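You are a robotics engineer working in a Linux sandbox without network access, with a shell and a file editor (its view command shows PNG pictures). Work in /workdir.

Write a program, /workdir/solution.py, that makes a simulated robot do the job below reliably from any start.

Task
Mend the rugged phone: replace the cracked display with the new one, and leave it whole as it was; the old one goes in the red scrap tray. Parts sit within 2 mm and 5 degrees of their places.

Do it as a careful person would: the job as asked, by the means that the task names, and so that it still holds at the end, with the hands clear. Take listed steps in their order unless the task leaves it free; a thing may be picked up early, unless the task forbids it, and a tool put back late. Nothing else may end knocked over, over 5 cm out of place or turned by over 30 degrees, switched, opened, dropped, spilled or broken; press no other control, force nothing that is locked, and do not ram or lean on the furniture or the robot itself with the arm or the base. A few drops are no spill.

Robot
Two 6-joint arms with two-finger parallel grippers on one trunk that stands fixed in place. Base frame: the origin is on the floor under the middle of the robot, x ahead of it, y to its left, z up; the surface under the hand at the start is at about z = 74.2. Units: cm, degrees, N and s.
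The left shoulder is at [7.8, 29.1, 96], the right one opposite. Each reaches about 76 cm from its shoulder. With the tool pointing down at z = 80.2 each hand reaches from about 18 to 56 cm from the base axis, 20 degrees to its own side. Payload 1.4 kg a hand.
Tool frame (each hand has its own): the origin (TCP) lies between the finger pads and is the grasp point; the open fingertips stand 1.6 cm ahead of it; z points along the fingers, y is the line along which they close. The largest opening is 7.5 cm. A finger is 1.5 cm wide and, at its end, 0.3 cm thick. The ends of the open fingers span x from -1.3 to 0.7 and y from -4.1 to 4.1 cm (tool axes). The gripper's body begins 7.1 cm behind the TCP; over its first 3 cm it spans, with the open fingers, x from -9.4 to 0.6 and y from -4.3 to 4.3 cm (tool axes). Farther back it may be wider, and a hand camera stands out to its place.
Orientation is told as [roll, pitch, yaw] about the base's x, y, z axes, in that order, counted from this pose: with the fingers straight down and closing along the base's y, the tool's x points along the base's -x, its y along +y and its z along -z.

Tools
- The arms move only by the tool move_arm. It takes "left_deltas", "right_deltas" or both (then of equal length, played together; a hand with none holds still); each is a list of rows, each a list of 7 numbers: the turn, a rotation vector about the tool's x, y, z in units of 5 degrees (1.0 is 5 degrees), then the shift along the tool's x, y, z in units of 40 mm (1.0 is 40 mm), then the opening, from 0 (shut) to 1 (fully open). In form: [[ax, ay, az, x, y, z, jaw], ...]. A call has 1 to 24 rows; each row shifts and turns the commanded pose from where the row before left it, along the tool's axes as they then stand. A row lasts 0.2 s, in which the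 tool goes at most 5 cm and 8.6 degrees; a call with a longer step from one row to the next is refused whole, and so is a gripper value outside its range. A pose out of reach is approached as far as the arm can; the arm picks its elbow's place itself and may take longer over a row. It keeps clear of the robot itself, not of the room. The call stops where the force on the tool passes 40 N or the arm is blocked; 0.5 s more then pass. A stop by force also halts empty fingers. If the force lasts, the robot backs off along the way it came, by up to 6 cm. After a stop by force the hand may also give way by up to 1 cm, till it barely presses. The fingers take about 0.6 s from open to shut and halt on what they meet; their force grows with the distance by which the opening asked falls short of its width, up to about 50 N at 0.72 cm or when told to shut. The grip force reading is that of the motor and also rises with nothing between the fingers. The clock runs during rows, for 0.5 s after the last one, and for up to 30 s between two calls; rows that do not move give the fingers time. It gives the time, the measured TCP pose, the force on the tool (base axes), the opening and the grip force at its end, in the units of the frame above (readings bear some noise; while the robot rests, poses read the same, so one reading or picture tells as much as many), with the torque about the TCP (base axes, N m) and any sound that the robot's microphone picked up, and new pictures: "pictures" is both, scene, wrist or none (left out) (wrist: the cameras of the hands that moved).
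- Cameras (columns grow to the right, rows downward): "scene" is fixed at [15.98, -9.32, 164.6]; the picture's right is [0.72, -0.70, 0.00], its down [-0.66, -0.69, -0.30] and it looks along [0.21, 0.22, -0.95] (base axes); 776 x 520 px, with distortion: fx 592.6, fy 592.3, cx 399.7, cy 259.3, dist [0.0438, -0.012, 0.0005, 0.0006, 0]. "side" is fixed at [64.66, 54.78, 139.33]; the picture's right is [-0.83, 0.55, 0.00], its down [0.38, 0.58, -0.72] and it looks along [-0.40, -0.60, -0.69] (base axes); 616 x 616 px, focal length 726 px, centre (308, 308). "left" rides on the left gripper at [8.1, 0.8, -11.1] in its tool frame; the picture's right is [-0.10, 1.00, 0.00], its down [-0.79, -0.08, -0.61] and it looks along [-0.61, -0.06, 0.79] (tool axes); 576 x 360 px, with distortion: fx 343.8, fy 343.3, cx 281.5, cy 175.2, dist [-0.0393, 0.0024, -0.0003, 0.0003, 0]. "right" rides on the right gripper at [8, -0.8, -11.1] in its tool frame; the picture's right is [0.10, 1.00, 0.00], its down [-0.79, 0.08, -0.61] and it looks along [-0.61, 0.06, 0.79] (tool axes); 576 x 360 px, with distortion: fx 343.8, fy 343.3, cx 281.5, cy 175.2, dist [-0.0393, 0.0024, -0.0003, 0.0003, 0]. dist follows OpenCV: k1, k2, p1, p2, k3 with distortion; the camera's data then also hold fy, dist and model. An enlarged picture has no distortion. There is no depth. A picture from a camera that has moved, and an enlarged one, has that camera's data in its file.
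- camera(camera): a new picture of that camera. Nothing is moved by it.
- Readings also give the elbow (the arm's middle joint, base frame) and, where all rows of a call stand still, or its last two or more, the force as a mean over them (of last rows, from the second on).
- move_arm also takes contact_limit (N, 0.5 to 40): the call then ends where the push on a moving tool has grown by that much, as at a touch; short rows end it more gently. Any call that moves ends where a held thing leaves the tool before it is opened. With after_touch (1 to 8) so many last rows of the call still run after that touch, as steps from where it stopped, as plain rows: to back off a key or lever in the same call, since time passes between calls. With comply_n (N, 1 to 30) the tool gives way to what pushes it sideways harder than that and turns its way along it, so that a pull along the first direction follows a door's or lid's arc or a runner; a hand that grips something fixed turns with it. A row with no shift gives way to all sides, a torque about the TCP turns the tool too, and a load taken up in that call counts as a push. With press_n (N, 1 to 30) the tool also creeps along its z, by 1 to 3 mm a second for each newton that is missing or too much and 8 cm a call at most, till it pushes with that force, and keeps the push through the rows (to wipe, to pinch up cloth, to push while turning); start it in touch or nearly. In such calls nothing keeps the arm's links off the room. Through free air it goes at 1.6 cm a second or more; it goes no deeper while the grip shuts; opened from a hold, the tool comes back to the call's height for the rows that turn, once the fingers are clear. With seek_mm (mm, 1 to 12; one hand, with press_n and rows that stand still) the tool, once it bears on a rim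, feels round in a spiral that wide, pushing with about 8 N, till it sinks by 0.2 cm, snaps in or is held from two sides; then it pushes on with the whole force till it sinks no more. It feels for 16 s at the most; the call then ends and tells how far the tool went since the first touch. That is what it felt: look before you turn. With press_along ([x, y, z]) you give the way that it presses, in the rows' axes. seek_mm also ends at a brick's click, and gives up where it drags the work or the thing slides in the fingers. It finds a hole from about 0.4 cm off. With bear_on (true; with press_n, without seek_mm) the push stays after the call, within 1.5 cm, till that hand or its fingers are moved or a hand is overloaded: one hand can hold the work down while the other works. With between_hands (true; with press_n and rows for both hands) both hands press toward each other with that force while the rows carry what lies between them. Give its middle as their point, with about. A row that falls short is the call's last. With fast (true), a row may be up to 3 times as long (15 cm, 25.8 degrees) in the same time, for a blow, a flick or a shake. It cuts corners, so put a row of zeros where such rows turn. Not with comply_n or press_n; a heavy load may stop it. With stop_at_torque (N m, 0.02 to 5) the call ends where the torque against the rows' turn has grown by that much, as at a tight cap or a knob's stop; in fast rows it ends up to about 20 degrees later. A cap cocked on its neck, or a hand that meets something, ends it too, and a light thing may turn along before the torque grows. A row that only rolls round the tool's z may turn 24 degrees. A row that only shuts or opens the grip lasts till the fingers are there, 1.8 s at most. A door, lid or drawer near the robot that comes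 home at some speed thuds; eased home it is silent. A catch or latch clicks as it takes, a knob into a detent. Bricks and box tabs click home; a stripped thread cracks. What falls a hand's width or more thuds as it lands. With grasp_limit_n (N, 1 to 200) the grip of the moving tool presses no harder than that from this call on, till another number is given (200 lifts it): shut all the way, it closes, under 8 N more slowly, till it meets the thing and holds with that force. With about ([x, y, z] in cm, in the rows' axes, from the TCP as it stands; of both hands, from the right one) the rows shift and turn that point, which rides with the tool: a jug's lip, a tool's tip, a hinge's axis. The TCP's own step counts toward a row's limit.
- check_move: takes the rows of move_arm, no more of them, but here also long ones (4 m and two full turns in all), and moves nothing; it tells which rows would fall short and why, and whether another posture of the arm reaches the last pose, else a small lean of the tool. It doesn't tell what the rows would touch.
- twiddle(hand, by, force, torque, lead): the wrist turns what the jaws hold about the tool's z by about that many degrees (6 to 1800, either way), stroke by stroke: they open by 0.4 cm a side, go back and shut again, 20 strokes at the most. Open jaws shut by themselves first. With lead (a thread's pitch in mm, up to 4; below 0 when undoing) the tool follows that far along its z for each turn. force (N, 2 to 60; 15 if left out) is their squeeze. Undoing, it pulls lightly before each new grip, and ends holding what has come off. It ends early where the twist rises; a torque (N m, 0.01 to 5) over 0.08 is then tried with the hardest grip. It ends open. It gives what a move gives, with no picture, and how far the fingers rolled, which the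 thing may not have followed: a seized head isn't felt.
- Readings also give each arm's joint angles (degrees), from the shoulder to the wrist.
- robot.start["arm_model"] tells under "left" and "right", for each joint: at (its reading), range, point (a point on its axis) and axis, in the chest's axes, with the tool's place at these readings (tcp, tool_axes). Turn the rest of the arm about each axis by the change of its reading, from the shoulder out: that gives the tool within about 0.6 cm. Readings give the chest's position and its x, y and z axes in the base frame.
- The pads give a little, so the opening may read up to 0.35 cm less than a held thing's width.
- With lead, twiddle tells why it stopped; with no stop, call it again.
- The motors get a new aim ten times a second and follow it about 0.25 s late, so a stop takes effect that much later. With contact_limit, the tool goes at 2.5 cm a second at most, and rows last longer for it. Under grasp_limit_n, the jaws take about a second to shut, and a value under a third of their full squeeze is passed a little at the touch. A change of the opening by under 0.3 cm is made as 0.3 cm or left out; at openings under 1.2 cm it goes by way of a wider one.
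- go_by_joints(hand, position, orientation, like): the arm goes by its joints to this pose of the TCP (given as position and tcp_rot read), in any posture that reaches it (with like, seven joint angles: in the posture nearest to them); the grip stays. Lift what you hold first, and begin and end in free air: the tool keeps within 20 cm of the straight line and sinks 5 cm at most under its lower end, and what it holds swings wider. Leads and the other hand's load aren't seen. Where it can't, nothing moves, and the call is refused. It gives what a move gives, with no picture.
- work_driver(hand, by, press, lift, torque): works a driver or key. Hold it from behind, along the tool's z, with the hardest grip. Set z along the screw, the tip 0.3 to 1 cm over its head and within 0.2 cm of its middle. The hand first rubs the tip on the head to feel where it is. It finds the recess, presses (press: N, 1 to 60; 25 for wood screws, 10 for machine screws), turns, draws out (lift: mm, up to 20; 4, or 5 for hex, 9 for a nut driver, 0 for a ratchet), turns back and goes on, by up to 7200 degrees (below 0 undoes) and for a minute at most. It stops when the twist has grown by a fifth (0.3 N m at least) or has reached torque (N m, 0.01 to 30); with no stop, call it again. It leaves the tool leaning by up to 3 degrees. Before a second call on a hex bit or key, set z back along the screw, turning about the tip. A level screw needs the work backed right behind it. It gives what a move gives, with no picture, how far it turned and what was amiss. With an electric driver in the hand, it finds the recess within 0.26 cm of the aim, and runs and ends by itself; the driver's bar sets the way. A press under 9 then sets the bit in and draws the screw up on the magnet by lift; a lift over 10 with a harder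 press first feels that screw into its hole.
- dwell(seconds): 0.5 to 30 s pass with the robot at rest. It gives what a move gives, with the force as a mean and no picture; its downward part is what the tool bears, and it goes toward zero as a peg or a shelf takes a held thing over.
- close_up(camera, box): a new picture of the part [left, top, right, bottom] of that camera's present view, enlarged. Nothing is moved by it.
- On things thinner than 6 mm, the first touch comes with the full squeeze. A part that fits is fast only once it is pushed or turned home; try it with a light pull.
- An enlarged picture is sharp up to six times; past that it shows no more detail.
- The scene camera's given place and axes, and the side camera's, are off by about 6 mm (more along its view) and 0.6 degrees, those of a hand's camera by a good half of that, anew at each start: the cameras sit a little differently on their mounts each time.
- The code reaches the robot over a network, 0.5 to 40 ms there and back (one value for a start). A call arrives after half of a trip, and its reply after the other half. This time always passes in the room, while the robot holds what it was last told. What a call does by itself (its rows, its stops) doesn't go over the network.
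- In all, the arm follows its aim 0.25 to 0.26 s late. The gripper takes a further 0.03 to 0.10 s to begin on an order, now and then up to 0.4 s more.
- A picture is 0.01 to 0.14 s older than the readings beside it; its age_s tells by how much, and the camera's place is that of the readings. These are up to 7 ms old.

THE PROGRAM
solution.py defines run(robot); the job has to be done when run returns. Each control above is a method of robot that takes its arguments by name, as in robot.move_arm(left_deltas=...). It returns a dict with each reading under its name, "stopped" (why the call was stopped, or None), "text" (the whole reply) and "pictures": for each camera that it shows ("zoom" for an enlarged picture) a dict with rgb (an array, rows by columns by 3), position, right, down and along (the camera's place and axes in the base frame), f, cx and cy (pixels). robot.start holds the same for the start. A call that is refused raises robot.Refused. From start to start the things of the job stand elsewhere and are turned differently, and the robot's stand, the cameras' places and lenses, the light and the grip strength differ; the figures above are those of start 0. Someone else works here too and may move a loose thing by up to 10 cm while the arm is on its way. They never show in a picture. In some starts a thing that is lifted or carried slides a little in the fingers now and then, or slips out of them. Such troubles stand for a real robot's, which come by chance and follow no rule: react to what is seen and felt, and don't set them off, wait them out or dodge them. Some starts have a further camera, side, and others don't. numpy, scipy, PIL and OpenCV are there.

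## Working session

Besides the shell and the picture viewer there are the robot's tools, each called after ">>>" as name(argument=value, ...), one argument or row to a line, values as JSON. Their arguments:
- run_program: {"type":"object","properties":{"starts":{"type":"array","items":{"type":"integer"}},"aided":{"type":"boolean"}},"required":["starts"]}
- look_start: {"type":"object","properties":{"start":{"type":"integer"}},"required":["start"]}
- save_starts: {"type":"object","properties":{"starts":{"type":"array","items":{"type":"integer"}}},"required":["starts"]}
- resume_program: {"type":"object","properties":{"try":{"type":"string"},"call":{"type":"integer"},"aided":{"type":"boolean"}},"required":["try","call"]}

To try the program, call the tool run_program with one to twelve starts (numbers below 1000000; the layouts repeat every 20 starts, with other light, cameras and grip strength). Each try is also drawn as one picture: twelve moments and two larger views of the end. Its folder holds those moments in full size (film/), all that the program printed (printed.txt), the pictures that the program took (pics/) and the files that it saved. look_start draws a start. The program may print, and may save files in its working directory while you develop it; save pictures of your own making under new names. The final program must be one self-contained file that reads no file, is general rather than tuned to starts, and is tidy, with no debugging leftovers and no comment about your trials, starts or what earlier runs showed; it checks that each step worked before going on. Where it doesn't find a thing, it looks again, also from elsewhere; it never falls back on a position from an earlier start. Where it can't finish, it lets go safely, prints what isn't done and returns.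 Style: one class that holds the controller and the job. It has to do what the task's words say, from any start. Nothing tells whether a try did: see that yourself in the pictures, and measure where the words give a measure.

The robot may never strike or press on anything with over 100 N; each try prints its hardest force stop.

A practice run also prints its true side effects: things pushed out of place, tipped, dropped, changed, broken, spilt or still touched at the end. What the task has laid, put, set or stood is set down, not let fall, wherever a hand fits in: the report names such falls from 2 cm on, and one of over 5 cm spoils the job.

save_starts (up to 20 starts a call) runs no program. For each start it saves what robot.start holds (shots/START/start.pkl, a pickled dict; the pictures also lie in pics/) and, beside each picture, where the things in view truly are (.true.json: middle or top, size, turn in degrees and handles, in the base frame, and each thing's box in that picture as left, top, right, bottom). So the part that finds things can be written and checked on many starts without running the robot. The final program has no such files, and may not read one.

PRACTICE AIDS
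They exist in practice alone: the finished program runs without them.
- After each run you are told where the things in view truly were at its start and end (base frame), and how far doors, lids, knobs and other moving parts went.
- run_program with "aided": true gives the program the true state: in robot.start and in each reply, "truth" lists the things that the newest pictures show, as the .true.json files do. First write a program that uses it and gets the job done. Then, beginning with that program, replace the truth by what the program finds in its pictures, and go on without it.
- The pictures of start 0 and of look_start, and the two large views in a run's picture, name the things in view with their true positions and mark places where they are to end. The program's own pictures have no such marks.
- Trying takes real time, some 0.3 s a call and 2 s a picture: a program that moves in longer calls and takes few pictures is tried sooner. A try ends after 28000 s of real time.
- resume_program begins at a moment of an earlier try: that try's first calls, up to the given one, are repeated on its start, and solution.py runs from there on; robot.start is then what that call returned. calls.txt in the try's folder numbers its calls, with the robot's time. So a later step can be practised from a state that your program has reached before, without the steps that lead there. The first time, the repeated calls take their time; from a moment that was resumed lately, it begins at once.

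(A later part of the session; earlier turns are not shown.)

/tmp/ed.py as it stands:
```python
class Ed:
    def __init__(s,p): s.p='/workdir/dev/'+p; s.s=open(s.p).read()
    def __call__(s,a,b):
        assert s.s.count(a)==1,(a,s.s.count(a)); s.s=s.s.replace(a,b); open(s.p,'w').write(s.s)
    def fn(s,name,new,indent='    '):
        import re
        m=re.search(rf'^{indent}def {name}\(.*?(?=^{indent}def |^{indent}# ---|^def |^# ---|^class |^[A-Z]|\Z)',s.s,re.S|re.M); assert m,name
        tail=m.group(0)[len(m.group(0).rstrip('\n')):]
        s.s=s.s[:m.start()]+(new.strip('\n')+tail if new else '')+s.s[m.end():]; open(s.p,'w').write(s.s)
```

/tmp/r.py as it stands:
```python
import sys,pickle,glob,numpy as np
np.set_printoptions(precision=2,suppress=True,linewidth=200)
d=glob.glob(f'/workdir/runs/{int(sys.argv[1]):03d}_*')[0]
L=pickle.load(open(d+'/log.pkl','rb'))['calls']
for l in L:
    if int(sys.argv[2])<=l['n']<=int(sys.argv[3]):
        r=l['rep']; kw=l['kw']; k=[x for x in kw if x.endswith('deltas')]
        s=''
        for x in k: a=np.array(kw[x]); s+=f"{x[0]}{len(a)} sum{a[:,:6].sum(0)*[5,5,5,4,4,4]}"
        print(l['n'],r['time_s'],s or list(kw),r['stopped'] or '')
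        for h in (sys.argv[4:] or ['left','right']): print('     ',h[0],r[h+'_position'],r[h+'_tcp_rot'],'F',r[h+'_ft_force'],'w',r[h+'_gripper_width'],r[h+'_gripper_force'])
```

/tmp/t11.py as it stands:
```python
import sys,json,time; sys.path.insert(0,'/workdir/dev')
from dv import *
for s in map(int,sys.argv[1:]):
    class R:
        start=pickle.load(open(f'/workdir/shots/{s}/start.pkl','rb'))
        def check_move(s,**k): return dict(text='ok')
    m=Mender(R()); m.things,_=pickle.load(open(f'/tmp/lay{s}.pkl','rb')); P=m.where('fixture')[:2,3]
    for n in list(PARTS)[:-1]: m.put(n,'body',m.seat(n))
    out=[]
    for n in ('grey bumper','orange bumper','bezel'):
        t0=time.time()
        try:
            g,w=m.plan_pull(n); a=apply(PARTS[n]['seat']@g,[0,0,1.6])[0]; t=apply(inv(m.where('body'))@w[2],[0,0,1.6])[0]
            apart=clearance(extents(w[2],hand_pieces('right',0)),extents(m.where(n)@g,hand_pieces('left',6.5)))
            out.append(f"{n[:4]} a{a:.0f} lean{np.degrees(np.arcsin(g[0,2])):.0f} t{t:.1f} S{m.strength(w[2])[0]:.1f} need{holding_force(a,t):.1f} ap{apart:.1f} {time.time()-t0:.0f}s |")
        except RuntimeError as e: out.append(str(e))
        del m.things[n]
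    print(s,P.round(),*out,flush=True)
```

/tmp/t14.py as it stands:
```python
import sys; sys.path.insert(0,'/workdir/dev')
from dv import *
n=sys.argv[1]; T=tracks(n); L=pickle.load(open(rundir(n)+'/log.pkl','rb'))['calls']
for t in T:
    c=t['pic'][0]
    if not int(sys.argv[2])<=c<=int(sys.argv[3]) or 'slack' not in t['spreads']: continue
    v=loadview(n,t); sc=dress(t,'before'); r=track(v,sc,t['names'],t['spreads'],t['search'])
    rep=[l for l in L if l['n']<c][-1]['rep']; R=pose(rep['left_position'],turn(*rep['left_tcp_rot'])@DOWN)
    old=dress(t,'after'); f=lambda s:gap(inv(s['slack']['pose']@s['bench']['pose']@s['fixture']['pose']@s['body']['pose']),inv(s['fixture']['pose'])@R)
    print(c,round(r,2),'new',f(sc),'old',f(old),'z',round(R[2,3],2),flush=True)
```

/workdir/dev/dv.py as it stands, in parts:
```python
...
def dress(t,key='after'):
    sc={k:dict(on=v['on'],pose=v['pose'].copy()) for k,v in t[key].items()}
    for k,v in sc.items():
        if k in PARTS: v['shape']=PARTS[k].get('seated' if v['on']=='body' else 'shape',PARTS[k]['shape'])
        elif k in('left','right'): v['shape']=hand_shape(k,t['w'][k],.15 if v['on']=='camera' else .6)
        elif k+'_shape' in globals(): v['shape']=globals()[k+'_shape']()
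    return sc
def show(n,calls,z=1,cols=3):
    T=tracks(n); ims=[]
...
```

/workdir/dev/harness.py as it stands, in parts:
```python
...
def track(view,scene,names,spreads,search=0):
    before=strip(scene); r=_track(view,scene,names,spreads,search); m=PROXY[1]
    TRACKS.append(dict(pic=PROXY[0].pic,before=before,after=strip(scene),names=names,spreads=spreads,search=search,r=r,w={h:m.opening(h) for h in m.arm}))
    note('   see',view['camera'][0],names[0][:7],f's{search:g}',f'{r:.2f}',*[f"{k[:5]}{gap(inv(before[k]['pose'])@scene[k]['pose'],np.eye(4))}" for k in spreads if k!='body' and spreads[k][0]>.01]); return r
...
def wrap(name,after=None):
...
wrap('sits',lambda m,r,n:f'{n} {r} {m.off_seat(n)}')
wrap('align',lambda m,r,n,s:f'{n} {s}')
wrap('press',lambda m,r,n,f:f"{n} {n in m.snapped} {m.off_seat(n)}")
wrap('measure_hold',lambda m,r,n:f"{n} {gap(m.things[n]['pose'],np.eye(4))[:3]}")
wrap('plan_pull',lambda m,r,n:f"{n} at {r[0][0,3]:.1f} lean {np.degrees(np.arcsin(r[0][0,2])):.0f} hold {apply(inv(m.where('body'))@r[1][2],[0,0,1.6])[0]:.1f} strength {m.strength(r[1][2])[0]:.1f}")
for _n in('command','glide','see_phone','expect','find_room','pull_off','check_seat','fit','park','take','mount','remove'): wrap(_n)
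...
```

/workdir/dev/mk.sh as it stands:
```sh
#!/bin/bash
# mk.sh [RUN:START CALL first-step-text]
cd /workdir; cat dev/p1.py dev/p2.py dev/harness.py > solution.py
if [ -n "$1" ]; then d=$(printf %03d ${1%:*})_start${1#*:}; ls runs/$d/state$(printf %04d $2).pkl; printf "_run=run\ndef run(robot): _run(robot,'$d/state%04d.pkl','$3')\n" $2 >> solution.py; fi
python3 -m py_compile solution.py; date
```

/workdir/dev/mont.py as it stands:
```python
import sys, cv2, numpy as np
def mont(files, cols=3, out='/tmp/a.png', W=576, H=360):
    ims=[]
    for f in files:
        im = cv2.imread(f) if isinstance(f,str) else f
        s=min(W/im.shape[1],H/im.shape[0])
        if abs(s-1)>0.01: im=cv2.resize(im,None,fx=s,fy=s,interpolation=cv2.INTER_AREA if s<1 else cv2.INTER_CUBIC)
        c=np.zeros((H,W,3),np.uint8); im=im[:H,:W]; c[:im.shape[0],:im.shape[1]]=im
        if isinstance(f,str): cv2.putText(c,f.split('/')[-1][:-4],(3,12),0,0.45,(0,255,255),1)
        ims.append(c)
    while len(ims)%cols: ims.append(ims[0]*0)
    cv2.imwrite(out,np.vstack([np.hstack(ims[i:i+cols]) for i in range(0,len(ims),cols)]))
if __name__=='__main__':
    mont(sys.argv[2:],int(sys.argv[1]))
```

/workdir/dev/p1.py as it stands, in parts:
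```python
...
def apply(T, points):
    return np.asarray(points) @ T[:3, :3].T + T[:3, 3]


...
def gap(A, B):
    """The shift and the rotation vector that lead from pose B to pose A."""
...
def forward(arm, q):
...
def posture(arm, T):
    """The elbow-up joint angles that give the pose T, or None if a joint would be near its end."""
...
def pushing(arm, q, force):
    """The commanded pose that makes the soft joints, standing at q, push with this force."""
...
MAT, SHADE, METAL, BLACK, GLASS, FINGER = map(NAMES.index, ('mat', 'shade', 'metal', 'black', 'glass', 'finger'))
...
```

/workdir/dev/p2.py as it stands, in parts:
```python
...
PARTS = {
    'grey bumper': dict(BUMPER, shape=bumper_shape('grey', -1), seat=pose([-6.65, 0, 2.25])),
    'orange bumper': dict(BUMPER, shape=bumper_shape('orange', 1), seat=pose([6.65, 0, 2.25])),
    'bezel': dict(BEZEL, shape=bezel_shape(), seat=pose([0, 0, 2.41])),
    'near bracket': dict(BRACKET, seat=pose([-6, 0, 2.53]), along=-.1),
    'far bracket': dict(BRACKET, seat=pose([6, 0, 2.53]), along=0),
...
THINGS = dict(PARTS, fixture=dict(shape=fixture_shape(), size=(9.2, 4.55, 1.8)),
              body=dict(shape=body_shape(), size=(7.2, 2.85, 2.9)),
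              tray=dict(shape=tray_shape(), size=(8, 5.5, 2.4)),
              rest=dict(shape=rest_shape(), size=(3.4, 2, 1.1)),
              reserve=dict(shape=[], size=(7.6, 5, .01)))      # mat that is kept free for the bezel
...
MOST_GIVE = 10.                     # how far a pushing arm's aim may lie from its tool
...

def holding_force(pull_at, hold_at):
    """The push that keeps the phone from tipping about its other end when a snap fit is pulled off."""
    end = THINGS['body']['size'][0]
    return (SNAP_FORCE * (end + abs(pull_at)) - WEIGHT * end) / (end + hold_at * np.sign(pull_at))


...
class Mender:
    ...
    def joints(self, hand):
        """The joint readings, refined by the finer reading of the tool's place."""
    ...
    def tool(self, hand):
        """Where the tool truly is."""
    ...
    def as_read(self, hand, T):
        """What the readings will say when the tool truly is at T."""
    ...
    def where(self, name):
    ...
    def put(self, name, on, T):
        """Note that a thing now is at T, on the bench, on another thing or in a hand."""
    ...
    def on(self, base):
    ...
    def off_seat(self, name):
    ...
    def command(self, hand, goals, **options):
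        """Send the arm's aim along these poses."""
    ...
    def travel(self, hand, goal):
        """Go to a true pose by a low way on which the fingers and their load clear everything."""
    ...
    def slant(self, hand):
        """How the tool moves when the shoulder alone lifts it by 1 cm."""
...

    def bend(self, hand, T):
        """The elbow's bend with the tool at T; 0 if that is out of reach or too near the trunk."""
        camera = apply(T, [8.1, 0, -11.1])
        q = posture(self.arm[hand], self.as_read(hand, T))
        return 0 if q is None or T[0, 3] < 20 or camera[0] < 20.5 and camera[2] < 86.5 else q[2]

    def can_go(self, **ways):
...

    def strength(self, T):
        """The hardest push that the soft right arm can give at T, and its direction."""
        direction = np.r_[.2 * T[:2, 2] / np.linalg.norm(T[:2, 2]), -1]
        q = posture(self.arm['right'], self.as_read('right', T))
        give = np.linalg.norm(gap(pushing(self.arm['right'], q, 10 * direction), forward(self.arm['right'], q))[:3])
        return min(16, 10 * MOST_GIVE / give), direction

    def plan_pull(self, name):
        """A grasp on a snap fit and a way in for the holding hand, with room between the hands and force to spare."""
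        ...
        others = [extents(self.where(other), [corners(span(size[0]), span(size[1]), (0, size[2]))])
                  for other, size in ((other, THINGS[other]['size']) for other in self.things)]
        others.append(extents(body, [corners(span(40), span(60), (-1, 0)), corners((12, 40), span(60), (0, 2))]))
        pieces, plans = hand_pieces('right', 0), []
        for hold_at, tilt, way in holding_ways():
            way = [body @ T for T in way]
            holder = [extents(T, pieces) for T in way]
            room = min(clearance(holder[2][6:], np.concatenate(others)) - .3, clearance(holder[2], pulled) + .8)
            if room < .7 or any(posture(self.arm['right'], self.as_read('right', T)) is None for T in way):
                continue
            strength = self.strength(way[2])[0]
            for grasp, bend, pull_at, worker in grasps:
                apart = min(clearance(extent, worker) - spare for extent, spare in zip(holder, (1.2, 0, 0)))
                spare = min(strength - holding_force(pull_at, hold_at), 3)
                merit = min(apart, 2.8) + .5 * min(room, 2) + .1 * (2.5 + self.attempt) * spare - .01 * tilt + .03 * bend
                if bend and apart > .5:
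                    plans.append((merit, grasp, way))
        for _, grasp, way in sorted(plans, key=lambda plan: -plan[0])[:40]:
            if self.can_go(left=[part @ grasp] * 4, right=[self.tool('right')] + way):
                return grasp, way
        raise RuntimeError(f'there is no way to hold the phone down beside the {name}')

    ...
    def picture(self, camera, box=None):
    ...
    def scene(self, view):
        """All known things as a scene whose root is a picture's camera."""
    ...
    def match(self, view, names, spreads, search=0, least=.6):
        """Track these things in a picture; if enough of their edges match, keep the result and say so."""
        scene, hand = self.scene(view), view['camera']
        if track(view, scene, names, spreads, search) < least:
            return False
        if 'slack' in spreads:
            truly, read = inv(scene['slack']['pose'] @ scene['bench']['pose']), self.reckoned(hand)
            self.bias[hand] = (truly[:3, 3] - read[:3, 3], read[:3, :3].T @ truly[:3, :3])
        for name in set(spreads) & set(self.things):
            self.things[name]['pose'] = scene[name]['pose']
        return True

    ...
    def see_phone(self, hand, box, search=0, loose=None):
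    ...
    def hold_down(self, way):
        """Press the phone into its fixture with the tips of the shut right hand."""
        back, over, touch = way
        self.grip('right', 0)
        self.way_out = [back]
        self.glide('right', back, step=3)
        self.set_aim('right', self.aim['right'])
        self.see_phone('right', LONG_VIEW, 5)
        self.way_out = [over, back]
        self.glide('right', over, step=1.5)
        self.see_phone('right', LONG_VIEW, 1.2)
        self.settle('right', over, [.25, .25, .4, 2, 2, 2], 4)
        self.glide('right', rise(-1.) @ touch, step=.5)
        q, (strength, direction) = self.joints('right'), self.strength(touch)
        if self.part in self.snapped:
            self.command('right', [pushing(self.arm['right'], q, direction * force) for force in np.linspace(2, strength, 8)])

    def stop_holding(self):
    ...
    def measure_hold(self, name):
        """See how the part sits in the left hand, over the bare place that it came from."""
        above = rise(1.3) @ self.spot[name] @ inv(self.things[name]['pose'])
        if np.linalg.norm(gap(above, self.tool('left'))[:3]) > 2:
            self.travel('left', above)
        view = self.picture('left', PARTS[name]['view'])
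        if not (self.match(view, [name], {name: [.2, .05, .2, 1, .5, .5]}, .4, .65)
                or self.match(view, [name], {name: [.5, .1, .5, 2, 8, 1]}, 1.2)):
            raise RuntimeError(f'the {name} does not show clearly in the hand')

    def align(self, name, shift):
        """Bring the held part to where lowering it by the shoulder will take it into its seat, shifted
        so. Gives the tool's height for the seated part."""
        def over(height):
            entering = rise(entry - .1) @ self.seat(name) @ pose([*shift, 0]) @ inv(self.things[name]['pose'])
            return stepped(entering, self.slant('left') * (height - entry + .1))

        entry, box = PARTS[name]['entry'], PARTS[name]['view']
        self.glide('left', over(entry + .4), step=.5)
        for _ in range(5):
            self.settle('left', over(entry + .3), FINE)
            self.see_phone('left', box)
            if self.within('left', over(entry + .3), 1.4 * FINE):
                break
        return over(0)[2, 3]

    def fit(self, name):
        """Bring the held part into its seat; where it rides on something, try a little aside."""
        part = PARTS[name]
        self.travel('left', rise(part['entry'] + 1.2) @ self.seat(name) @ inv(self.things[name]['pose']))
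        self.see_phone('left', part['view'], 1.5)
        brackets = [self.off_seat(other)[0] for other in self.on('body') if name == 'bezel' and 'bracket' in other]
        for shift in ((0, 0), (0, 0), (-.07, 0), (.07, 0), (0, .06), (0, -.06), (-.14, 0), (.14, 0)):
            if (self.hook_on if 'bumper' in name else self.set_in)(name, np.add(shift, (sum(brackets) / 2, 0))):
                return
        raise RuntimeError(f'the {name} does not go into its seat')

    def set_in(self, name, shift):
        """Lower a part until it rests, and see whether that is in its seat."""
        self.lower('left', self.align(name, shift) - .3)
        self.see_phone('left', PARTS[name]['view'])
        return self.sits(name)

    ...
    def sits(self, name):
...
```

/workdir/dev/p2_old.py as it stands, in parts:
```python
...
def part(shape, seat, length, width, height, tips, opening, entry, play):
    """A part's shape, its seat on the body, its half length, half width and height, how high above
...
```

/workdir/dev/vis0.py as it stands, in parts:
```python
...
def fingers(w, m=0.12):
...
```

```bash
cd /workdir && cat > /tmp/e2.py <<'EOF'
from ed import Ed
e=Ed('p2.py')
e('''        scene, hand = self.scene(view), view['camera']
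        if track(''','''        scene, hand = self.scene(view), view['camera']
        for name in set(self.on(hand)) - set(names):
            scene[name]['shape'] = [dict(solid, material=FINGER) for solid in scene[name]['shape']]
        if track(''')
e.fn('strength','''
    def strength(self, T):
        """The hardest push on the phone that the soft right arm can give at T."""
        arm, q = self.arm['right'], self.posture('right', T)
        if q is None:
            return 0
        return min(20, 10 * MOST_GIVE / np.linalg.norm(gap(pushing(arm, q, 10 * downward(T)), forward(arm, q))[:3]))
''')
e('''    def bend(self, hand, T):
''','''    def posture(self, hand, T):
        return posture(self.arm[hand], self.as_read(hand, T))

    def bend(self, hand, T):
''')
e('''        camera = apply(T, [8.1, 0, -11.1])
        q = posture(self.arm[hand], self.as_read(hand, T))
''','''        camera, q = apply(T, [8.1, 0, -11.1]), self.posture(hand, T)
''')
e('''            if room < .7 or any(posture(self.arm['right'], self.as_read('right', T)) is None for T in way):
                continue
            strength = self.strength(way[2])[0]
            for grasp, bend, pull_at, worker in grasps:
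''','''            strength = room > .7 and self.strength(way[2])
            for grasp, bend, pull_at, worker in grasps if strength else ():
''')
e('''        for _, grasp, way in sorted(plans, key=lambda plan: -plan[0])[:40]:
            if self.can_go(left=[part @ grasp] * 4, right=[self.tool('right')] + way):
''','''        for _, grasp, way in sorted(plans, key=lambda plan: -plan[0])[:200]:
            if (all(self.posture('right', T) is not None for T in way)
                    and self.can_go(left=[part @ grasp] * 4, right=[self.tool('right')] + way)):
''')
e('''        q, (strength, direction) = self.joints('right'), self.strength(touch)
        if self.part in self.snapped:
            self.command('right', [pushing(self.arm['right'], q, direction * force) for force in np.linspace(2, strength, 8)])
''','''        q, forces = self.joints('right'), np.linspace(2, self.strength(touch), 8)
        if self.part in self.snapped:
            self.command('right', [pushing(self.arm['right'], q, force * downward(touch)) for force in forces])
''')
e('''def holding_force(''','''def downward(T):
    """The way in which a slanted hand pushes on the phone: down, and a little along its fingers."""
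    return np.r_[.2 * T[:2, 2] / np.linalg.norm(T[:2, 2]), -1]


def holding_force(''')
e('''            self.travel('left', above)
        view = self.picture('left', PARTS[name]['view'])
''','''            self.travel('left', above)
        self.put(name, 'left', self.where(name))
        view = self.picture('left', PARTS[name]['view'])
''')
e('''    def align(self, name, shift):
''','''    def see_fit(self, name, search=0):
        """See the phone and the part that is held over it, which may have slid in the fingers."""
        view, held = self.see_phone('left', PARTS[name]['view'], search), self.things[name]
        held['shape'], before = PARTS[name].get('seated', held['shape']), held['pose']
        if (not self.match(view, [name], {name: [.06, .02, .06, .5, .5, .3]}, least=.7)
                or np.abs(gap(held['pose'], before) / [.08, .08, .08, 1, 1, 1]).max() > 1):
            self.match(view, [name], {name: [.4, .05, .4, 1, 5, 1]}, .8, .75)

    def align(self, name, shift):
''')
e('''        entry, box = PARTS[name]['entry'], PARTS[name]['view']
''','''        entry = PARTS[name]['entry']
''')
e("            self.see_phone('left', box)\n","            self.see_fit(name)\n")
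e("        self.see_phone('left', part['view'], 1.5)\n","        self.see_fit(name, 1.5)\n")
e('''        self.see_phone('left', PARTS[name]['view'])
        return self.sits(name)''','''        self.see_fit(name)
        return self.sits(name)''')
e=Ed('harness.py')
e("m.strength(r[1][2])[0]","m.strength(r[1][2])")
e("wrap('align',lambda m,r,n,s:f'{n} {s}')","wrap('align',lambda m,r,n,s:f\"{n} {s} -> {m.off_seat(n)[:2]-m.slant('left')[:2]*(m.off_seat(n)[2]-PARTS[n]['entry']+.1)}\")")
e=Ed('dv.py')
e("    return sc\ndef show","""    for k,v in sc.items():
        if v['on']==t['pic'][1] and k in PARTS:
            if k not in t['names']: v['shape']=[dict(s,material=FINGER) for s in v['shape']]
            elif t.get('seated'): v['shape']=PARTS[k]['seated']
    return sc
def show""")
e=Ed('harness.py')
e("TRACKS.append(dict(pic=","TRACKS.append(dict(seated=scene[names[0]]['shape'] is THINGS[names[0]].get('seated'),pic=")
EOF
PYTHONPATH=dev python3 /tmp/e2.py; sed -i 's/strength(w\[2\])\[0\]/strength(w[2])/' /tmp/t11.py; (python3 /tmp/t11.py 0 1 7 8 10 &  python3 /tmp/t11.py 11 12 13 15 2; wait); python3 /tmp/t14.py 41:27 340 630 | awk '{print $1,$2,$4,$5}' | tr '\n' ';'
```

```text
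0 [38. 10.] grey a-6 lean15 t2.7 S17.8 need18.0 ap3.3 5s | oran a7 lean0 t1.3 S12.7 need9.7 ap3.1 6s | beze a6 lean0 t-2.7 S19.6 need17.4 ap3.4 6s |
11 [43. 10.] grey a-6 lean30 t1.3 S18.1 need13.7 ap3.4 5s | oran a7 lean5 t1.3 S12.1 need9.7 ap2.5 6s | beze a-6 lean30 t1.3 S17.7 need13.0 ap2.5 6s |
1 [43. -0.] grey a-6 lean30 t1.3 S20.0 need13.7 ap3.4 5s | oran a7 lean20 t-0.0 S13.8 need11.7 ap3.4 6s | beze a-6 lean30 t2.7 S20.0 need16.9 ap2.7 6s |
12 [48. 14.] grey a-6 lean30 t-0.0 S13.8 need11.2 ap4.0 6s | oran a7 lean15 t0.0 S9.8 need11.7 ap3.2 7s | beze a6 lean25 t-1.4 S11.1 need13.7 ap0.5 6s |
7 [48.  4.] grey a-6 lean30 t1.4 S16.8 need13.7 ap3.1 5s | oran a7 lean20 t-0.0 S11.7 need11.7 ap3.4 5s | beze a-6 lean30 t1.4 S17.8 need13.0 ap1.9 5s |
13 [43. 20.] grey a-6 lean30 t-0.0 S13.2 need11.2 ap4.0 6s | oran a7 lean0 t1.3 S9.8 need9.7 ap3.3 6s | beze a6 lean0 t-0.0 S12.4 need10.9 ap3.2 6s |
8 [38. 14.] grey a-6 lean15 t2.7 S15.9 need18.0 ap3.3 5s | oran a7 lean0 t1.3 S11.1 need9.7 ap3.3 6s | beze a6 lean0 t-0.0 S14.9 need10.9 ap3.2 6s |
15 [38.  4.] grey a-6 lean15 t2.7 S19.8 need18.0 ap3.3 5s | oran a7 lean0 t1.3 S13.9 need9.7 ap3.1 5s | beze a6 lean0 t-2.7 S20.0 need17.4 ap3.4 7s |
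10 [43.  4.] grey a-6 lean30 t1.3 S20.0 need13.7 ap3.4 6s | oran a7 lean10 t1.4 S12.2 need9.8 ap3.4 6s | beze a-6 lean30 t2.7 S20.0 need16.9 ap3.3 6s |
2 [43. -0.] grey a-6 lean30 t1.3 S20.0 need13.7 ap3.4 5s | oran a7 lean20 t-0.0 S13.8 need11.7 ap3.4 5s | beze a-6 lean30 t2.7 S20.0 need16.9 ap2.7 6s |
342 0.99 [-0.46 1.13;355 0.93 [-0.59 0.97;360 0.92 [-0.67 0.96;362 0.97 [-0.57 0.94;369 0.93 [-0.64 1.02;382 0.92 [-0.6 0.93;385 0.93 [-0.54 0.96;389 0.79 [-0.05 1.07;402 0.68 [-0.05 0.9;404 0.87 [-0.09 0.95;408 0.9 [-0.45 1.11;421 0.75 [-0.02 0.94;424 0.94 [-0.55 0.94;428 0.94 [-0.6 0.95;431 0.94 [-0.61 0.95;433 0.98 [-0.5 0.97;436 0.94 [-0.56 1.05;438 0.97 [-0.5 1.11;445 0.93 [-0.56 1.;448 0.94 [-0.61 0.91;450 0.98 [-0.57 0.96;453 0.94 [-0.51 1.07;466 0.97 [-0.55 1.02;479 0.87 [-0.19 0.94;491 0.93 [-0.57 0.94;495 0.93 [-0.49 1.13;497 0.98 [-0.49 1.03;499 0.93 [-0.68 0.84;512 0.93 [-0.59 1.11;514 0.97 [-0.48 1.04;521 0.94 [-0.56 1.03;526 0.94 [-0.47 1.08;538 0.93 [-0.58 1.01;540 0.98 [-0.52 0.97;550 0.99 [-0.51 1.12;554 0.94 [-0.59 0.99;560 0.94 [-0.61 0.94;564 0.93 [-0.59 0.95;569 0.92 [-0.63 0.85;572 0.92 [-0.56 0.89;574 0.97 [-0.59 0.91;578 0.93 [-0.58 0.91;583 0.92 [-0.62 0.98;585 0.97 [-0.54 0.96;593 0.92 [-0.59 1.;596 0.93 [-0.52 1.05;600 0.93 [-0.52 1.1;604 0.94 [-0.63 0.87;606 0.97 [-0.61 0.89;620 0.98 [-0.55 0.96;623 0.94 [-0.59 1.03;625 0.97 [-0.56 0.95;629 0.86 [-0.55 1.01;
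```

```bash
cd /workdir && dev/mk.sh
```

```text
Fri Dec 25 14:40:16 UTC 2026
```

>>> run_program(
  starts=[52,42,51,33],
)

```text
start 52: the program ran to its end; ended at 205 s after 144 calls; force stops 0; side effects: rp bezel is still touched; picture: runs/042_start52/film.png
truly, at the start (base frame, cm): rugged phone body middle [48.0, 14.5, 76.3], turned -90.0 degrees; new display middle [35.9, 26.8, 75.5], turned -120.0 degrees; phone bezel middle [48.0, 14.5, 77.0], turned -90.0 degrees; orange bumper middle [54.6, 14.5, 77.1], turned -90.0 degrees; grey bumper middle [41.4, 14.5, 77.1], turned -90.0 degrees; cracked display middle [48.0, 14.5, 76.8], turned -90.0 degrees; scrap top [48.0, -8.0, 74.6], turned -90.0 degrees; screen rest middle [35.9, 26.8, 74.7], turned -123.0 degrees; red scrap tray middle [48.0, -8.0, 75.4], turned -90.0 degrees; purple cloth middle [46.8, -33.2, 75.5], its own corners [[50.0, -26.5, 74.2], [43.7, -31.9, 74.1], [41.2, -43.6, 74.1], [57.6, -32.1, 74.1]], 25% lying open
truly, at the end (base frame, cm): rugged phone body middle [48.0, 14.5, 76.3], turned -90.0 degrees; new display middle [35.9, 26.8, 75.5], turned -120.0 degrees; phone bezel middle [48.0, 14.5, 77.0], turned -90.0 degrees; orange bumper middle [37.6, 35.9, 74.9], turned -90.0 degrees; grey bumper middle [35.0, 17.1, 74.9], turned -90.0 degrees; cracked display middle [48.0, 14.5, 76.8], turned -90.0 degrees; scrap top [48.0, -8.0, 74.6], turned -90.0 degrees; red scrap tray middle [48.0, -8.0, 75.4], turned -90.0 degrees; leaflet middle [75.4, 14.7, 87.5], turned -109.0 degrees; purple cloth middle [46.8, -33.2, 75.5], its own corners [[50.0, -26.5, 74.2], [43.7, -31.9, 74.1], [41.2, -43.6, 74.1], [57.6, -32.1, 74.1]], 25% lying open
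0 ok ; 6 ok ; 10 right ok ; 16 left ok ; 25 ok ; 26 grey bumper ok ; Trouble: stopped in row 8 (right hand): the arm was blocked (hand on something outside); the commanded pose is now the measured one.
64 orange bumper ok 1; Trouble: the right arm cannot reach that far.
Trouble: the right arm cannot reach that far.
Trouble: the right arm cannot reach that far.
Trouble: the right arm cannot reach that far.
Trouble: the right arm cannot reach that far.
Trouble: the right arm cannot reach that far.
115 bezel FAILED 5; Trouble: the right arm cannot reach that far.
Trouble: the right arm cannot reach that far.
Trouble: the right arm cannot reach that far.
Trouble: the right arm cannot reach that far.
Trouble: the right arm cannot reach that far.
Trouble: the right arm cannot reach that far.
138 FAILED 5; Not done: take off the bezel, take off the near bracket, take off the far bracket, lay the cracked display in the tray, fit the new display, fit the far bracket, fit the near bracket, fit the bezel, fit the orange bumper, fit the grey bumper.
calls 144 t 205.2

start 42: the program ran to its end; ended at 368 s after 263 calls; force stops 0; side effects: none; picture: runs/042_start42/film.png
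truly, at the start (base frame, cm): rugged phone body middle [43.0, -0.5, 76.3], turned -90.0 degrees; new display middle [41.8, 19.1, 75.5], turned -70.0 degrees; phone bezel middle [43.0, -0.5, 77.0], turned -90.0 degrees; orange bumper middle [49.6, -0.5, 77.1], turned -90.0 degrees; grey bumper middle [36.4, -0.5, 77.1], turned -90.0 degrees; cracked display middle [43.0, -0.5, 76.8], turned -90.0 degrees; scrap top [43.0, -23.0, 74.6], turned -90.0 degrees; red scrap tray middle [43.0, -23.0, 75.4], turned -90.0 degrees; screen rest middle [41.8, 19.1, 74.7], turned -73.0 degrees; purple cloth middle [41.8, -48.2, 75.5], its own corners [[45.0, -41.5, 74.2], [38.7, -46.9, 74.1], [36.2, -58.6, 74.1], [52.6, -47.1, 74.1]], 25% lying open
truly, at the end (base frame, cm): rugged phone body middle [43.0, -0.5, 76.3], turned -90.0 degrees; new display middle [41.8, 19.1, 75.5], turned -70.0 degrees; phone bezel middle [43.0, -0.5, 77.0], turned -90.0 degrees; orange bumper middle [48.7, 10.4, 74.9], turned -90.0 degrees; grey bumper middle [44.1, 10.5, 74.9], turned -90.0 degrees; cracked display middle [43.0, -0.5, 76.8], turned -90.0 degrees; scrap top [43.0, -23.0, 74.6], turned -90.0 degrees; purple cloth middle [41.8, -48.2, 75.5], its own corners [[45.0, -41.5, 74.2], [38.7, -46.9, 74.1], [36.2, -58.6, 74.1], [52.6, -47.1, 74.1]], 25% lying open; red scrap tray middle [43.0, -23.0, 75.4], turned -90.0 degrees; screen rest middle [41.8, 19.1, 74.7], turned -73.0 degrees
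0 ok ; 6 ok ; 10 right ok ; 16 left ok ; 24 ok ; 25 grey bumper ok ; 68 orange bumper ok ; Trouble: the phone does not look as expected to the right hand.
Trouble: the phone does not look as expected to the right hand.
Trouble: the phone does not look as expected to the right hand.
Trouble: the phone does not look as expected to the right hand.
Trouble: the phone does not look as expected to the right hand.
Trouble: the phone does not look as expected to the right hand.
114 bezel FAILED 5; 254 ok ; Not done: take off the bezel, take off the near bracket, take off the far bracket, lay the cracked display in the tray, fit the new display, fit the far bracket, fit the near bracket, fit the bezel, fit the orange bumper, fit the grey bumper.
calls 263 t 368.4

start 51: the program ran to its end; ended at 205 s after 110 calls; force stops 0; side effects: none; picture: runs/042_start51/film.png
truly, at the start (base frame, cm): rugged phone body middle [43.0, 9.5, 76.3], turned -90.0 degrees; new display middle [51.0, 28.5, 75.5], turned -51.0 degrees; phone bezel middle [43.0, 9.5, 77.0], turned -90.0 degrees; orange bumper middle [49.6, 9.5, 77.1], turned -90.0 degrees; grey bumper middle [36.3, 9.5, 77.1], turned -90.0 degrees; cracked display middle [43.0, 9.5, 76.8], turned -90.0 degrees; scrap top [43.0, -13.0, 74.6], turned -90.0 degrees; screen rest middle [51.0, 28.5, 74.7], turned -54.0 degrees; red scrap tray middle [43.0, -13.0, 75.4], turned -90.0 degrees; leaflet middle [66.0, -3.3, 87.5], turned -97.0 degrees; purple cloth middle [41.8, -38.2, 75.5], its own corners [[45.0, -31.5, 74.2], [38.8, -36.9, 74.1], [36.2, -48.6, 74.1], [52.6, -37.1, 74.1]], 25% lying open
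truly, at the end (base frame, cm): rugged phone body middle [43.0, 9.5, 76.3], turned -90.0 degrees; new display middle [51.0, 28.5, 75.5], turned -51.0 degrees; display bracket middle [49.0, 9.4, 76.9], turned -91.0 degrees; display bracket middle [43.3, -2.9, 74.4], turned -63.0 degrees; phone bezel middle [37.9, -2.2, 76.2], turned 178.0 degrees; orange bumper middle [41.0, -17.3, 75.3], turned 179.0 degrees; grey bumper middle [39.3, 20.9, 74.9], turned -91.0 degrees; cracked display middle [39.6, -3.6, 75.8], turned -180.0 degrees; scrap top [43.0, -13.0, 74.6], turned -90.0 degrees; purple cloth middle [41.8, -38.2, 75.5], its own corners [[45.0, -31.5, 74.2], [38.8, -36.9, 74.1], [36.2, -48.6, 74.1], [52.6, -37.1, 74.1]], 25% lying open; screen rest middle [51.0, 28.5, 74.7], turned -54.0 degrees; red scrap tray middle [43.0, -13.0, 75.4], turned -90.0 degrees
0 ok ; 6 ok ; 10 right ok ; 16 left ok ; 23 ok ; Trouble: the phone does not look as expected to the left hand.
24 grey bumper ok 1; Trouble: the phone does not look as expected to the left hand.
Trouble: the phone does not look as expected to the left hand.
Trouble: the phone does not look as expected to the left hand.
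Trouble: the phone does not look as expected to the left hand.
Trouble: the phone does not look as expected to the left hand.
Trouble: the phone does not look as expected to the left hand.
72 orange bumper FAILED 5; 106 ok ; Not done: take off the orange bumper, take off the bezel, take off the near bracket, take off the far bracket, lay the cracked display in the tray, fit the new display, fit the far bracket, fit the near bracket, fit the bezel, fit the orange bumper, fit the grey bumper.
calls 110 t 204.9

start 33: the program ran to its end; ended at 638 s after 543 calls; force stops 0; side effects: none; picture: runs/042_start33/film.png
truly, at the start (base frame, cm): rugged phone body middle [43.0, 19.5, 76.3], turned -90.0 degrees; new display middle [32.9, 32.8, 75.5], turned -74.0 degrees; phone bezel middle [43.0, 19.5, 77.0], turned -90.0 degrees; orange bumper middle [49.6, 19.5, 77.1], turned -90.0 degrees; grey bumper middle [36.4, 19.5, 77.1], turned -90.0 degrees; cracked display middle [43.0, 19.5, 76.8], turned -90.0 degrees; scrap top [43.0, -3.0, 74.6], turned -90.0 degrees; screen rest middle [32.9, 32.8, 74.7], turned -77.0 degrees; red scrap tray middle [43.0, -3.0, 75.4], turned -90.0 degrees; purple cloth middle [41.8, -28.2, 75.5], its own corners [[45.0, -21.5, 74.2], [38.7, -26.9, 74.1], [36.2, -38.6, 74.1], [52.6, -27.1, 74.1]], 25% lying open
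truly, at the end (base frame, cm): rugged phone body middle [43.0, 19.5, 76.3], turned -90.0 degrees; new display middle [43.0, 19.5, 76.8], turned -90.0 degrees; display bracket middle [49.0, 19.5, 76.9], turned -90.0 degrees; display bracket middle [37.0, 19.5, 76.9], turned -90.0 degrees; phone bezel middle [43.0, 19.5, 77.0], turned -90.0 degrees; orange bumper middle [49.7, 19.5, 77.1], turned -89.0 degrees; grey bumper middle [36.4, 19.5, 77.1], turned -90.0 degrees; cracked display middle [43.5, -2.9, 74.8], turned -90.0 degrees; scrap top [43.0, -3.0, 74.6], turned -90.0 degrees; screen rest middle [32.9, 32.8, 74.7], turned -77.0 degrees; purple cloth middle [41.8, -28.2, 75.5], its own corners [[45.0, -21.5, 74.2], [38.7, -26.9, 74.1], [36.2, -38.6, 74.1], [52.6, -27.1, 74.1]], 25% lying open; red scrap tray middle [43.0, -3.0, 75.4], turned -90.0 degrees
0 ok ; 6 ok ; 10 right ok ; 16 left ok ; 25 ok ; 27 grey bumper ok ; Trouble: stopped in row 8 (right hand): the arm was blocked (hand on something outside); the commanded pose is now the measured one.
69 orange bumper ok 1; 150 bezel ok ; 193 near bracket ok ; 218 far bracket ok ; 249 cracked display ok ; 276 new display ok ; 313 far bracket ok ; 357 near bracket ok ; 393 bezel ok ; 451 orange bumper ok ; 494 grey bumper ok ; 538 ok ; The phone is mended.
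calls 543 t 638.5
```

```bash
cd /workdir; cut -c1-200 runs/042_start51/dev.txt
```

```text
[0] ===== find_phone t=0
[6]    see s fixture s1.5 0.93 fixtu[-0.27 -0.02  1.11  0.5  -0.19  0.47]
[6]   seek fixture [43.49 10.96 74.2   0.46]
[6] ===== find_others t=7
[8]    see s tray s1.5 0.81 tray[-0.02  0.05  0.27  0.14  1.95  0.42]
[8]   seek tray [ 43.67 -11.76  74.2    0.42]
[10]    see s new dis s1.5 1.00 new d[-0.26 -0.03  0.69  0.25 -0.98  1.69]
[10]   seek new display [51.48 30.24 75.3  39.18]
[10] ===== get_ready right t=7
[14]   calibrate right [-0.22 -0.22 13.73]
[16] ===== get_ready left t=22
[20]   calibrate left [ 0.16 -0.18 13.75]
[23]    see l fixture s4 0.94 slack[ 0.53 -1.12  0.08 -1.19  1.12  5.39]
[23] ===== keep_room t=30
[24]   plan_pull bezel at -6.5 lean 30 hold 2.7 strength 16.5
[24] =====  grey bumper t=30
[25]   plan_pull grey bumper at -0.5 lean 30 hold 1.3 strength 16.4
[29]    see l fixture s2 0.86 slack[-0.05  0.09  0.15  0.48 -0.3   0.15]
[29]    see l grey bu s0 0.99
[31]    see l fixture s0.6 0.88 slack[ 0.04  0.1   0.09 -0.16 -0.02 -0.18]
[31]    see l grey bu s0 0.72
[37]    see l fixture s0 0.86 slack[-0.08 -0.06 -0.04  0.14 -0.25 -0.  ]
[37]    see l grey bu s0 0.65
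[41]   grip w=6.53
[41]   grasp grey bumper w=6.53 lean 30 held [-0.08  0.    0.04 -0.64  0.4  -0.  ]
[42]   grip w=0.01
[45]    see r fixture s5 0.98 slack[ 1.11  0.11 -1.42 -2.05 -1.5   4.17]
[47]    see r fixture s1.2 0.82 slack[ 0.16  0.2  -0.04  0.16 -0.04 -0.23]
[53]   hold_down tip [1.62 0.82 2.58] want [1.39 0.6  2.95] F [5.0, -0.6, 16.3]
[54] HEARD pop
[56] HEARD pop, pop
[59]    see l fixture s1 0.38 slack[ 0.66  0.66 -0.69  3.46 -0.14 -2.5 ]
[59]    see l fixture s2.8 0.38 slack[ 0.66  0.66 -0.68  3.45 -0.14 -2.5 ]
[59] TROUBLE in see_phone the phone does not look as expected to the left hand
[72]    see l grey bu s1.3 0.92 grey [-0.02 -0.1   0.04  0.   -0.04 -0.43]
[72]   lay grey bumper [40.2  22.   74.2   0.46] -> [39.65 22.11 74.24  0.15]
[72] =====  orange bumper t=118
[73]   plan_pull orange bumper at -0.0 lean 5 hold 1.4 strength 10.9
[76]    see l fixture s2 0.37 slack[ 0.12 -0.38 -0.17 -0.36  0.2   0.04]
[76]    see l fixture s3.8 0.37 slack[ 0.12 -0.38 -0.17 -0.36  0.2   0.04]
[76] TROUBLE in see_phone the phone does not look as expected to the left hand
[79]   plan_pull orange bumper at -0.0 lean 5 hold 1.4 strength 11.7
[82]    see l fixture s2 0.37 slack[ 0.16 -0.29 -0.18 -0.37  0.2  -0.12]
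[82]    see l fixture s3.8 0.37 slack[ 0.16 -0.29 -0.18 -0.37  0.21 -0.12]
[82] TROUBLE in see_phone the phone does not look as expected to the left hand
[85]   plan_pull orange bumper at -0.0 lean 5 hold 1.4 strength 11.7
[88]    see l fixture s2 0.36 slack[ 0.09 -0.32 -0.18 -0.39  0.21 -0.13]
[88]    see l fixture s3.8 0.36 slack[ 0.09 -0.32 -0.18 -0.43  0.21 -0.13]
[88] TROUBLE in see_phone the phone does not look as expected to the left hand
[91]   plan_pull orange bumper at -0.0 lean 5 hold 1.4 strength 11.7
[94]    see l fixture s2 0.36 slack[ 0.13 -0.38 -0.18 -0.36  0.11 -0.05]
[94]    see l fixture s3.8 0.37 slack[ 0.14 -0.38 -0.18 -0.33  0.09 -0.05]
[94] TROUBLE in see_phone the phone does not look as expected to the left hand
[97]   plan_pull orange bumper at -0.0 lean 5 hold 1.4 strength 11.7
[100]    see l fixture s2 0.36 slack[ 0.08 -0.3  -0.18 -0.43  0.15 -0.15]
[100]    see l fixture s3.8 0.36 slack[ 0.08 -0.3  -0.18 -0.43  0.15 -0.15]
[100] TROUBLE in see_phone the phone does not look as expected to the left hand
[103]   plan_pull orange bumper at -0.0 lean 5 hold 1.4 strength 11.7
[106]    see l fixture s2 0.37 slack[ 0.1  -0.39 -0.19 -0.42  0.19 -0.03]
[106]    see l fixture s3.8 0.37 slack[ 0.1  -0.39 -0.18 -0.41  0.21 -0.03]
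[106] TROUBLE in see_phone the phone does not look as expected to the left hand
[106] ===== withdraw t=196
```

View /workdir/runs/042_start51/film.png

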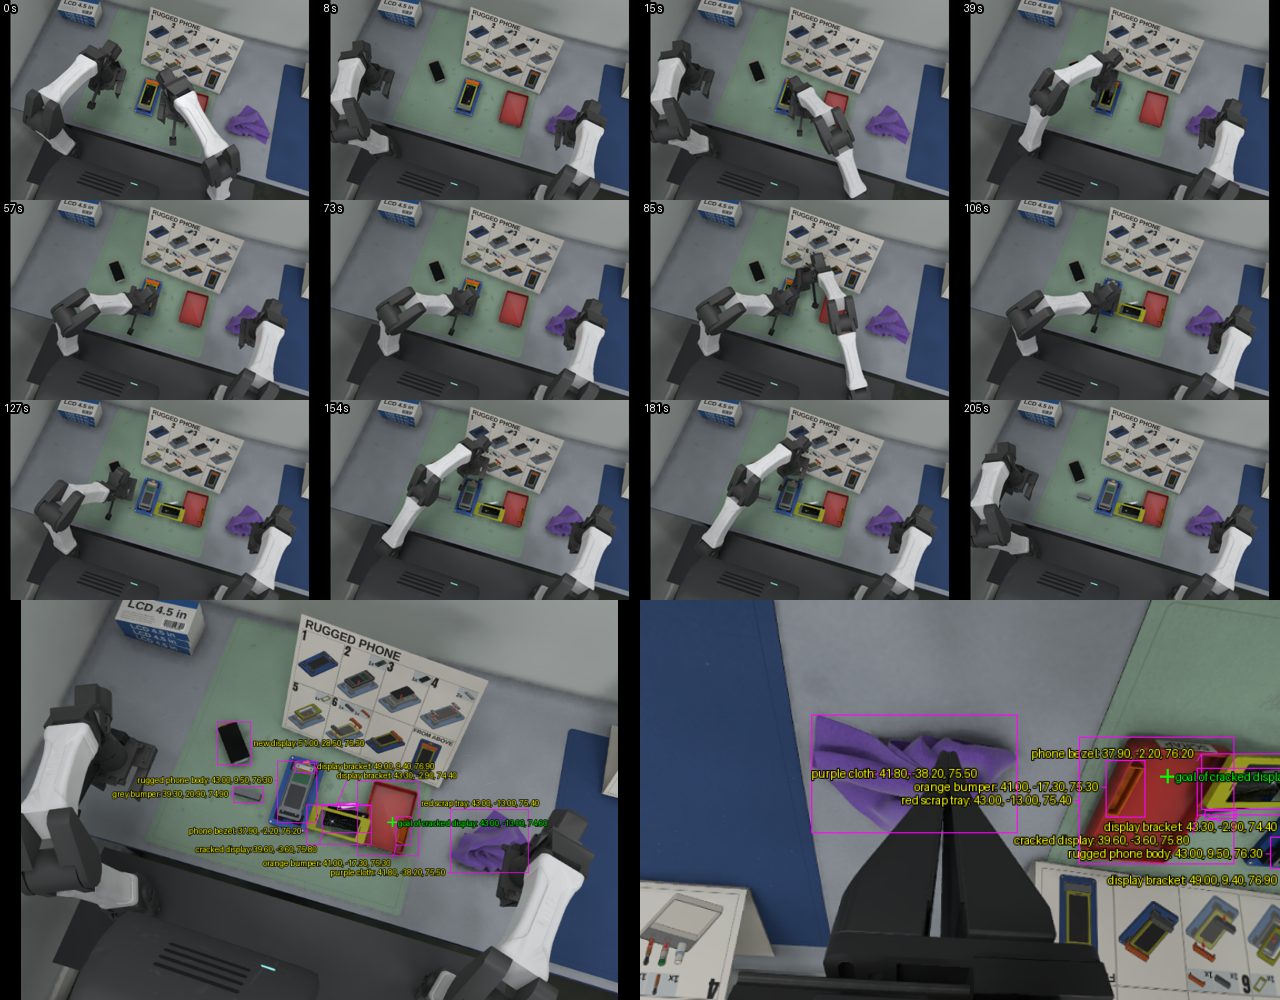

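```bash
cd /workdir && python3 dev/r.py 42:51 46 58; rm -f /tmp/a.png; python3 dev/dv.py 42:51 1 2 45 47 37 59
```

```text
46 80.3 r7 sum[-0.4  -1.53  4.67  1.75 -1.25  7.82] 
      l [36.15, 9.83, 78.37] [4.6, -29.8, -5.9] F [1.2, -0.7, 0.3] w 6.53 21.7
      r [44.48, 8.59, 80.67] [57.5, -5.6, 17.8] F [0.4, -0.3, 1.8] w 0.01 0.1
48 82.6 r2 sum[-1.84 -1.09 -2.81 -0.64  2.96 -1.36] 
      l [36.15, 9.83, 78.37] [4.6, -29.8, -5.9] F [2.3, -0.1, 0.3] w 6.53 20.9
      r [44.31, 8.55, 80.6] [57.5, -5.1, 17.7] F [6.4, 2.2, -0.8] w 0.01 0.1
49 83.6 r2 sum[-0.09  0.08  0.02  0.05  0.07  0.03] 
      l [36.15, 9.83, 78.37] [4.6, -29.8, -5.9] F [-0.1, -0.8, 0.2] w 6.53 20.9
      r [44.22, 8.55, 80.58] [57.5, -5.2, 17.7] F [7.6, 2.1, -3.0] w 0.01 0.1
50 84.5 r2 sum[-0.11  0.03  0.02  0.03  0.08  0.04] 
      l [36.15, 9.83, 78.37] [4.6, -29.8, -5.9] F [-0.2, -2.1, 0.5] w 6.53 20.9
      r [44.09, 8.7, 80.63] [57.6, -5.1, 17.8] F [7.0, 2.5, -2.7] w 0.01 0.1
51 85.5 r2 sum[-0.23 -0.55  0.25 -0.24 -0.17 -0.39] 
      l [36.15, 9.83, 78.37] [4.6, -29.8, -5.9] F [1.6, -1.0, 0.5] w 6.53 21.2
      r [44.08, 8.61, 80.53] [57.7, -5.1, 17.5] F [6.3, 1.7, -2.5] w 0.01 0.0
52 87.4 r7 sum[ 1.25  0.29  0.22  0.43 -4.71  2.64] 
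      l [36.15, 9.84, 78.37] [4.6, -29.8, -5.9] F [-0.4, -1.2, -0.7] w 6.53 21.1
      r [44.46, 9.04, 79.13] [59.1, -6.4, 17.8] F [-7.4, -3.6, 4.4] w 0.0 0.1
53 89.6 r8 sum[12.4   3.62  4.36  3.84 -6.84  3.  ] 
      l [36.16, 9.87, 78.36] [4.6, -29.8, -5.9] F [1.3, -0.4, 0.3] w 6.53 21.1
      r [44.46, 9.09, 78.52] [58.4, -6.8, 17.9] F [5.0, -0.6, 16.3] w 0.0 0.1
54 90.9 l4 sum[ 1.52 -1.1  -0.69 -1.46 -0.44 -1.4 ] 
      l [36.15, 9.86, 79.24] [4.3, -29.9, -5.7] F [-1.0, 1.4, -2.5] w 6.53 20.9
      r [44.46, 9.09, 78.51] [58.4, -6.8, 17.9] F [4.6, 0.6, 16.2] w 0.0 0.0
55 92.1 r3 sum[-12.94  -4.02  -5.25  -4.01   8.11  -4.18] 
      l [36.16, 9.85, 79.25] [4.3, -29.9, -5.7] F [0.0, 0.9, -2.6] w 6.53 21.3
      r [44.5, 9.07, 79.13] [59.3, -7.0, 17.9] F [-2.1, -1.3, 1.1] w 0.0 0.1
56 94.9 r11 sum[ -0.21  -1.07  -1.16  -1.18   4.01 -11.83] 
      l [38.44, 5.68, 82.06] [-6.4, -35.9, -1.8] F [0.7, -3.9, 2.0] w 6.53 21.3
      r [46.94, 2.43, 84.46] [56.0, -8.8, 18.5] F [1.1, 5.2, -6.7] w 0.03 0.2
57 98.9 r17 sum[ 59.24  -3.41  22.67  26.6  -26.2  -24.69] 
      l [37.09, 8.13, 81.07] [0.2, -32.3, -4.1] F [1.0, -0.8, -0.3] w 6.53 21.2
      r [26.23, -37.44, 95.4] [2.0, -2.8, -4.4] F [3.5, -0.8, 0.4] w 0.01 0.1
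58 100.5 l5 sum[ 2.87 -2.98 -1.63 -2.89 -1.38 -2.61] 
      l [37.19, 7.95, 82.81] [-0.4, -32.9, -3.9] F [-0.5, 0.6, -1.8] w 6.53 20.9
      r [26.18, -37.48, 95.4] [1.9, -2.7, -4.2] F [3.2, -1.3, 1.3] w 0.01 0.1
```

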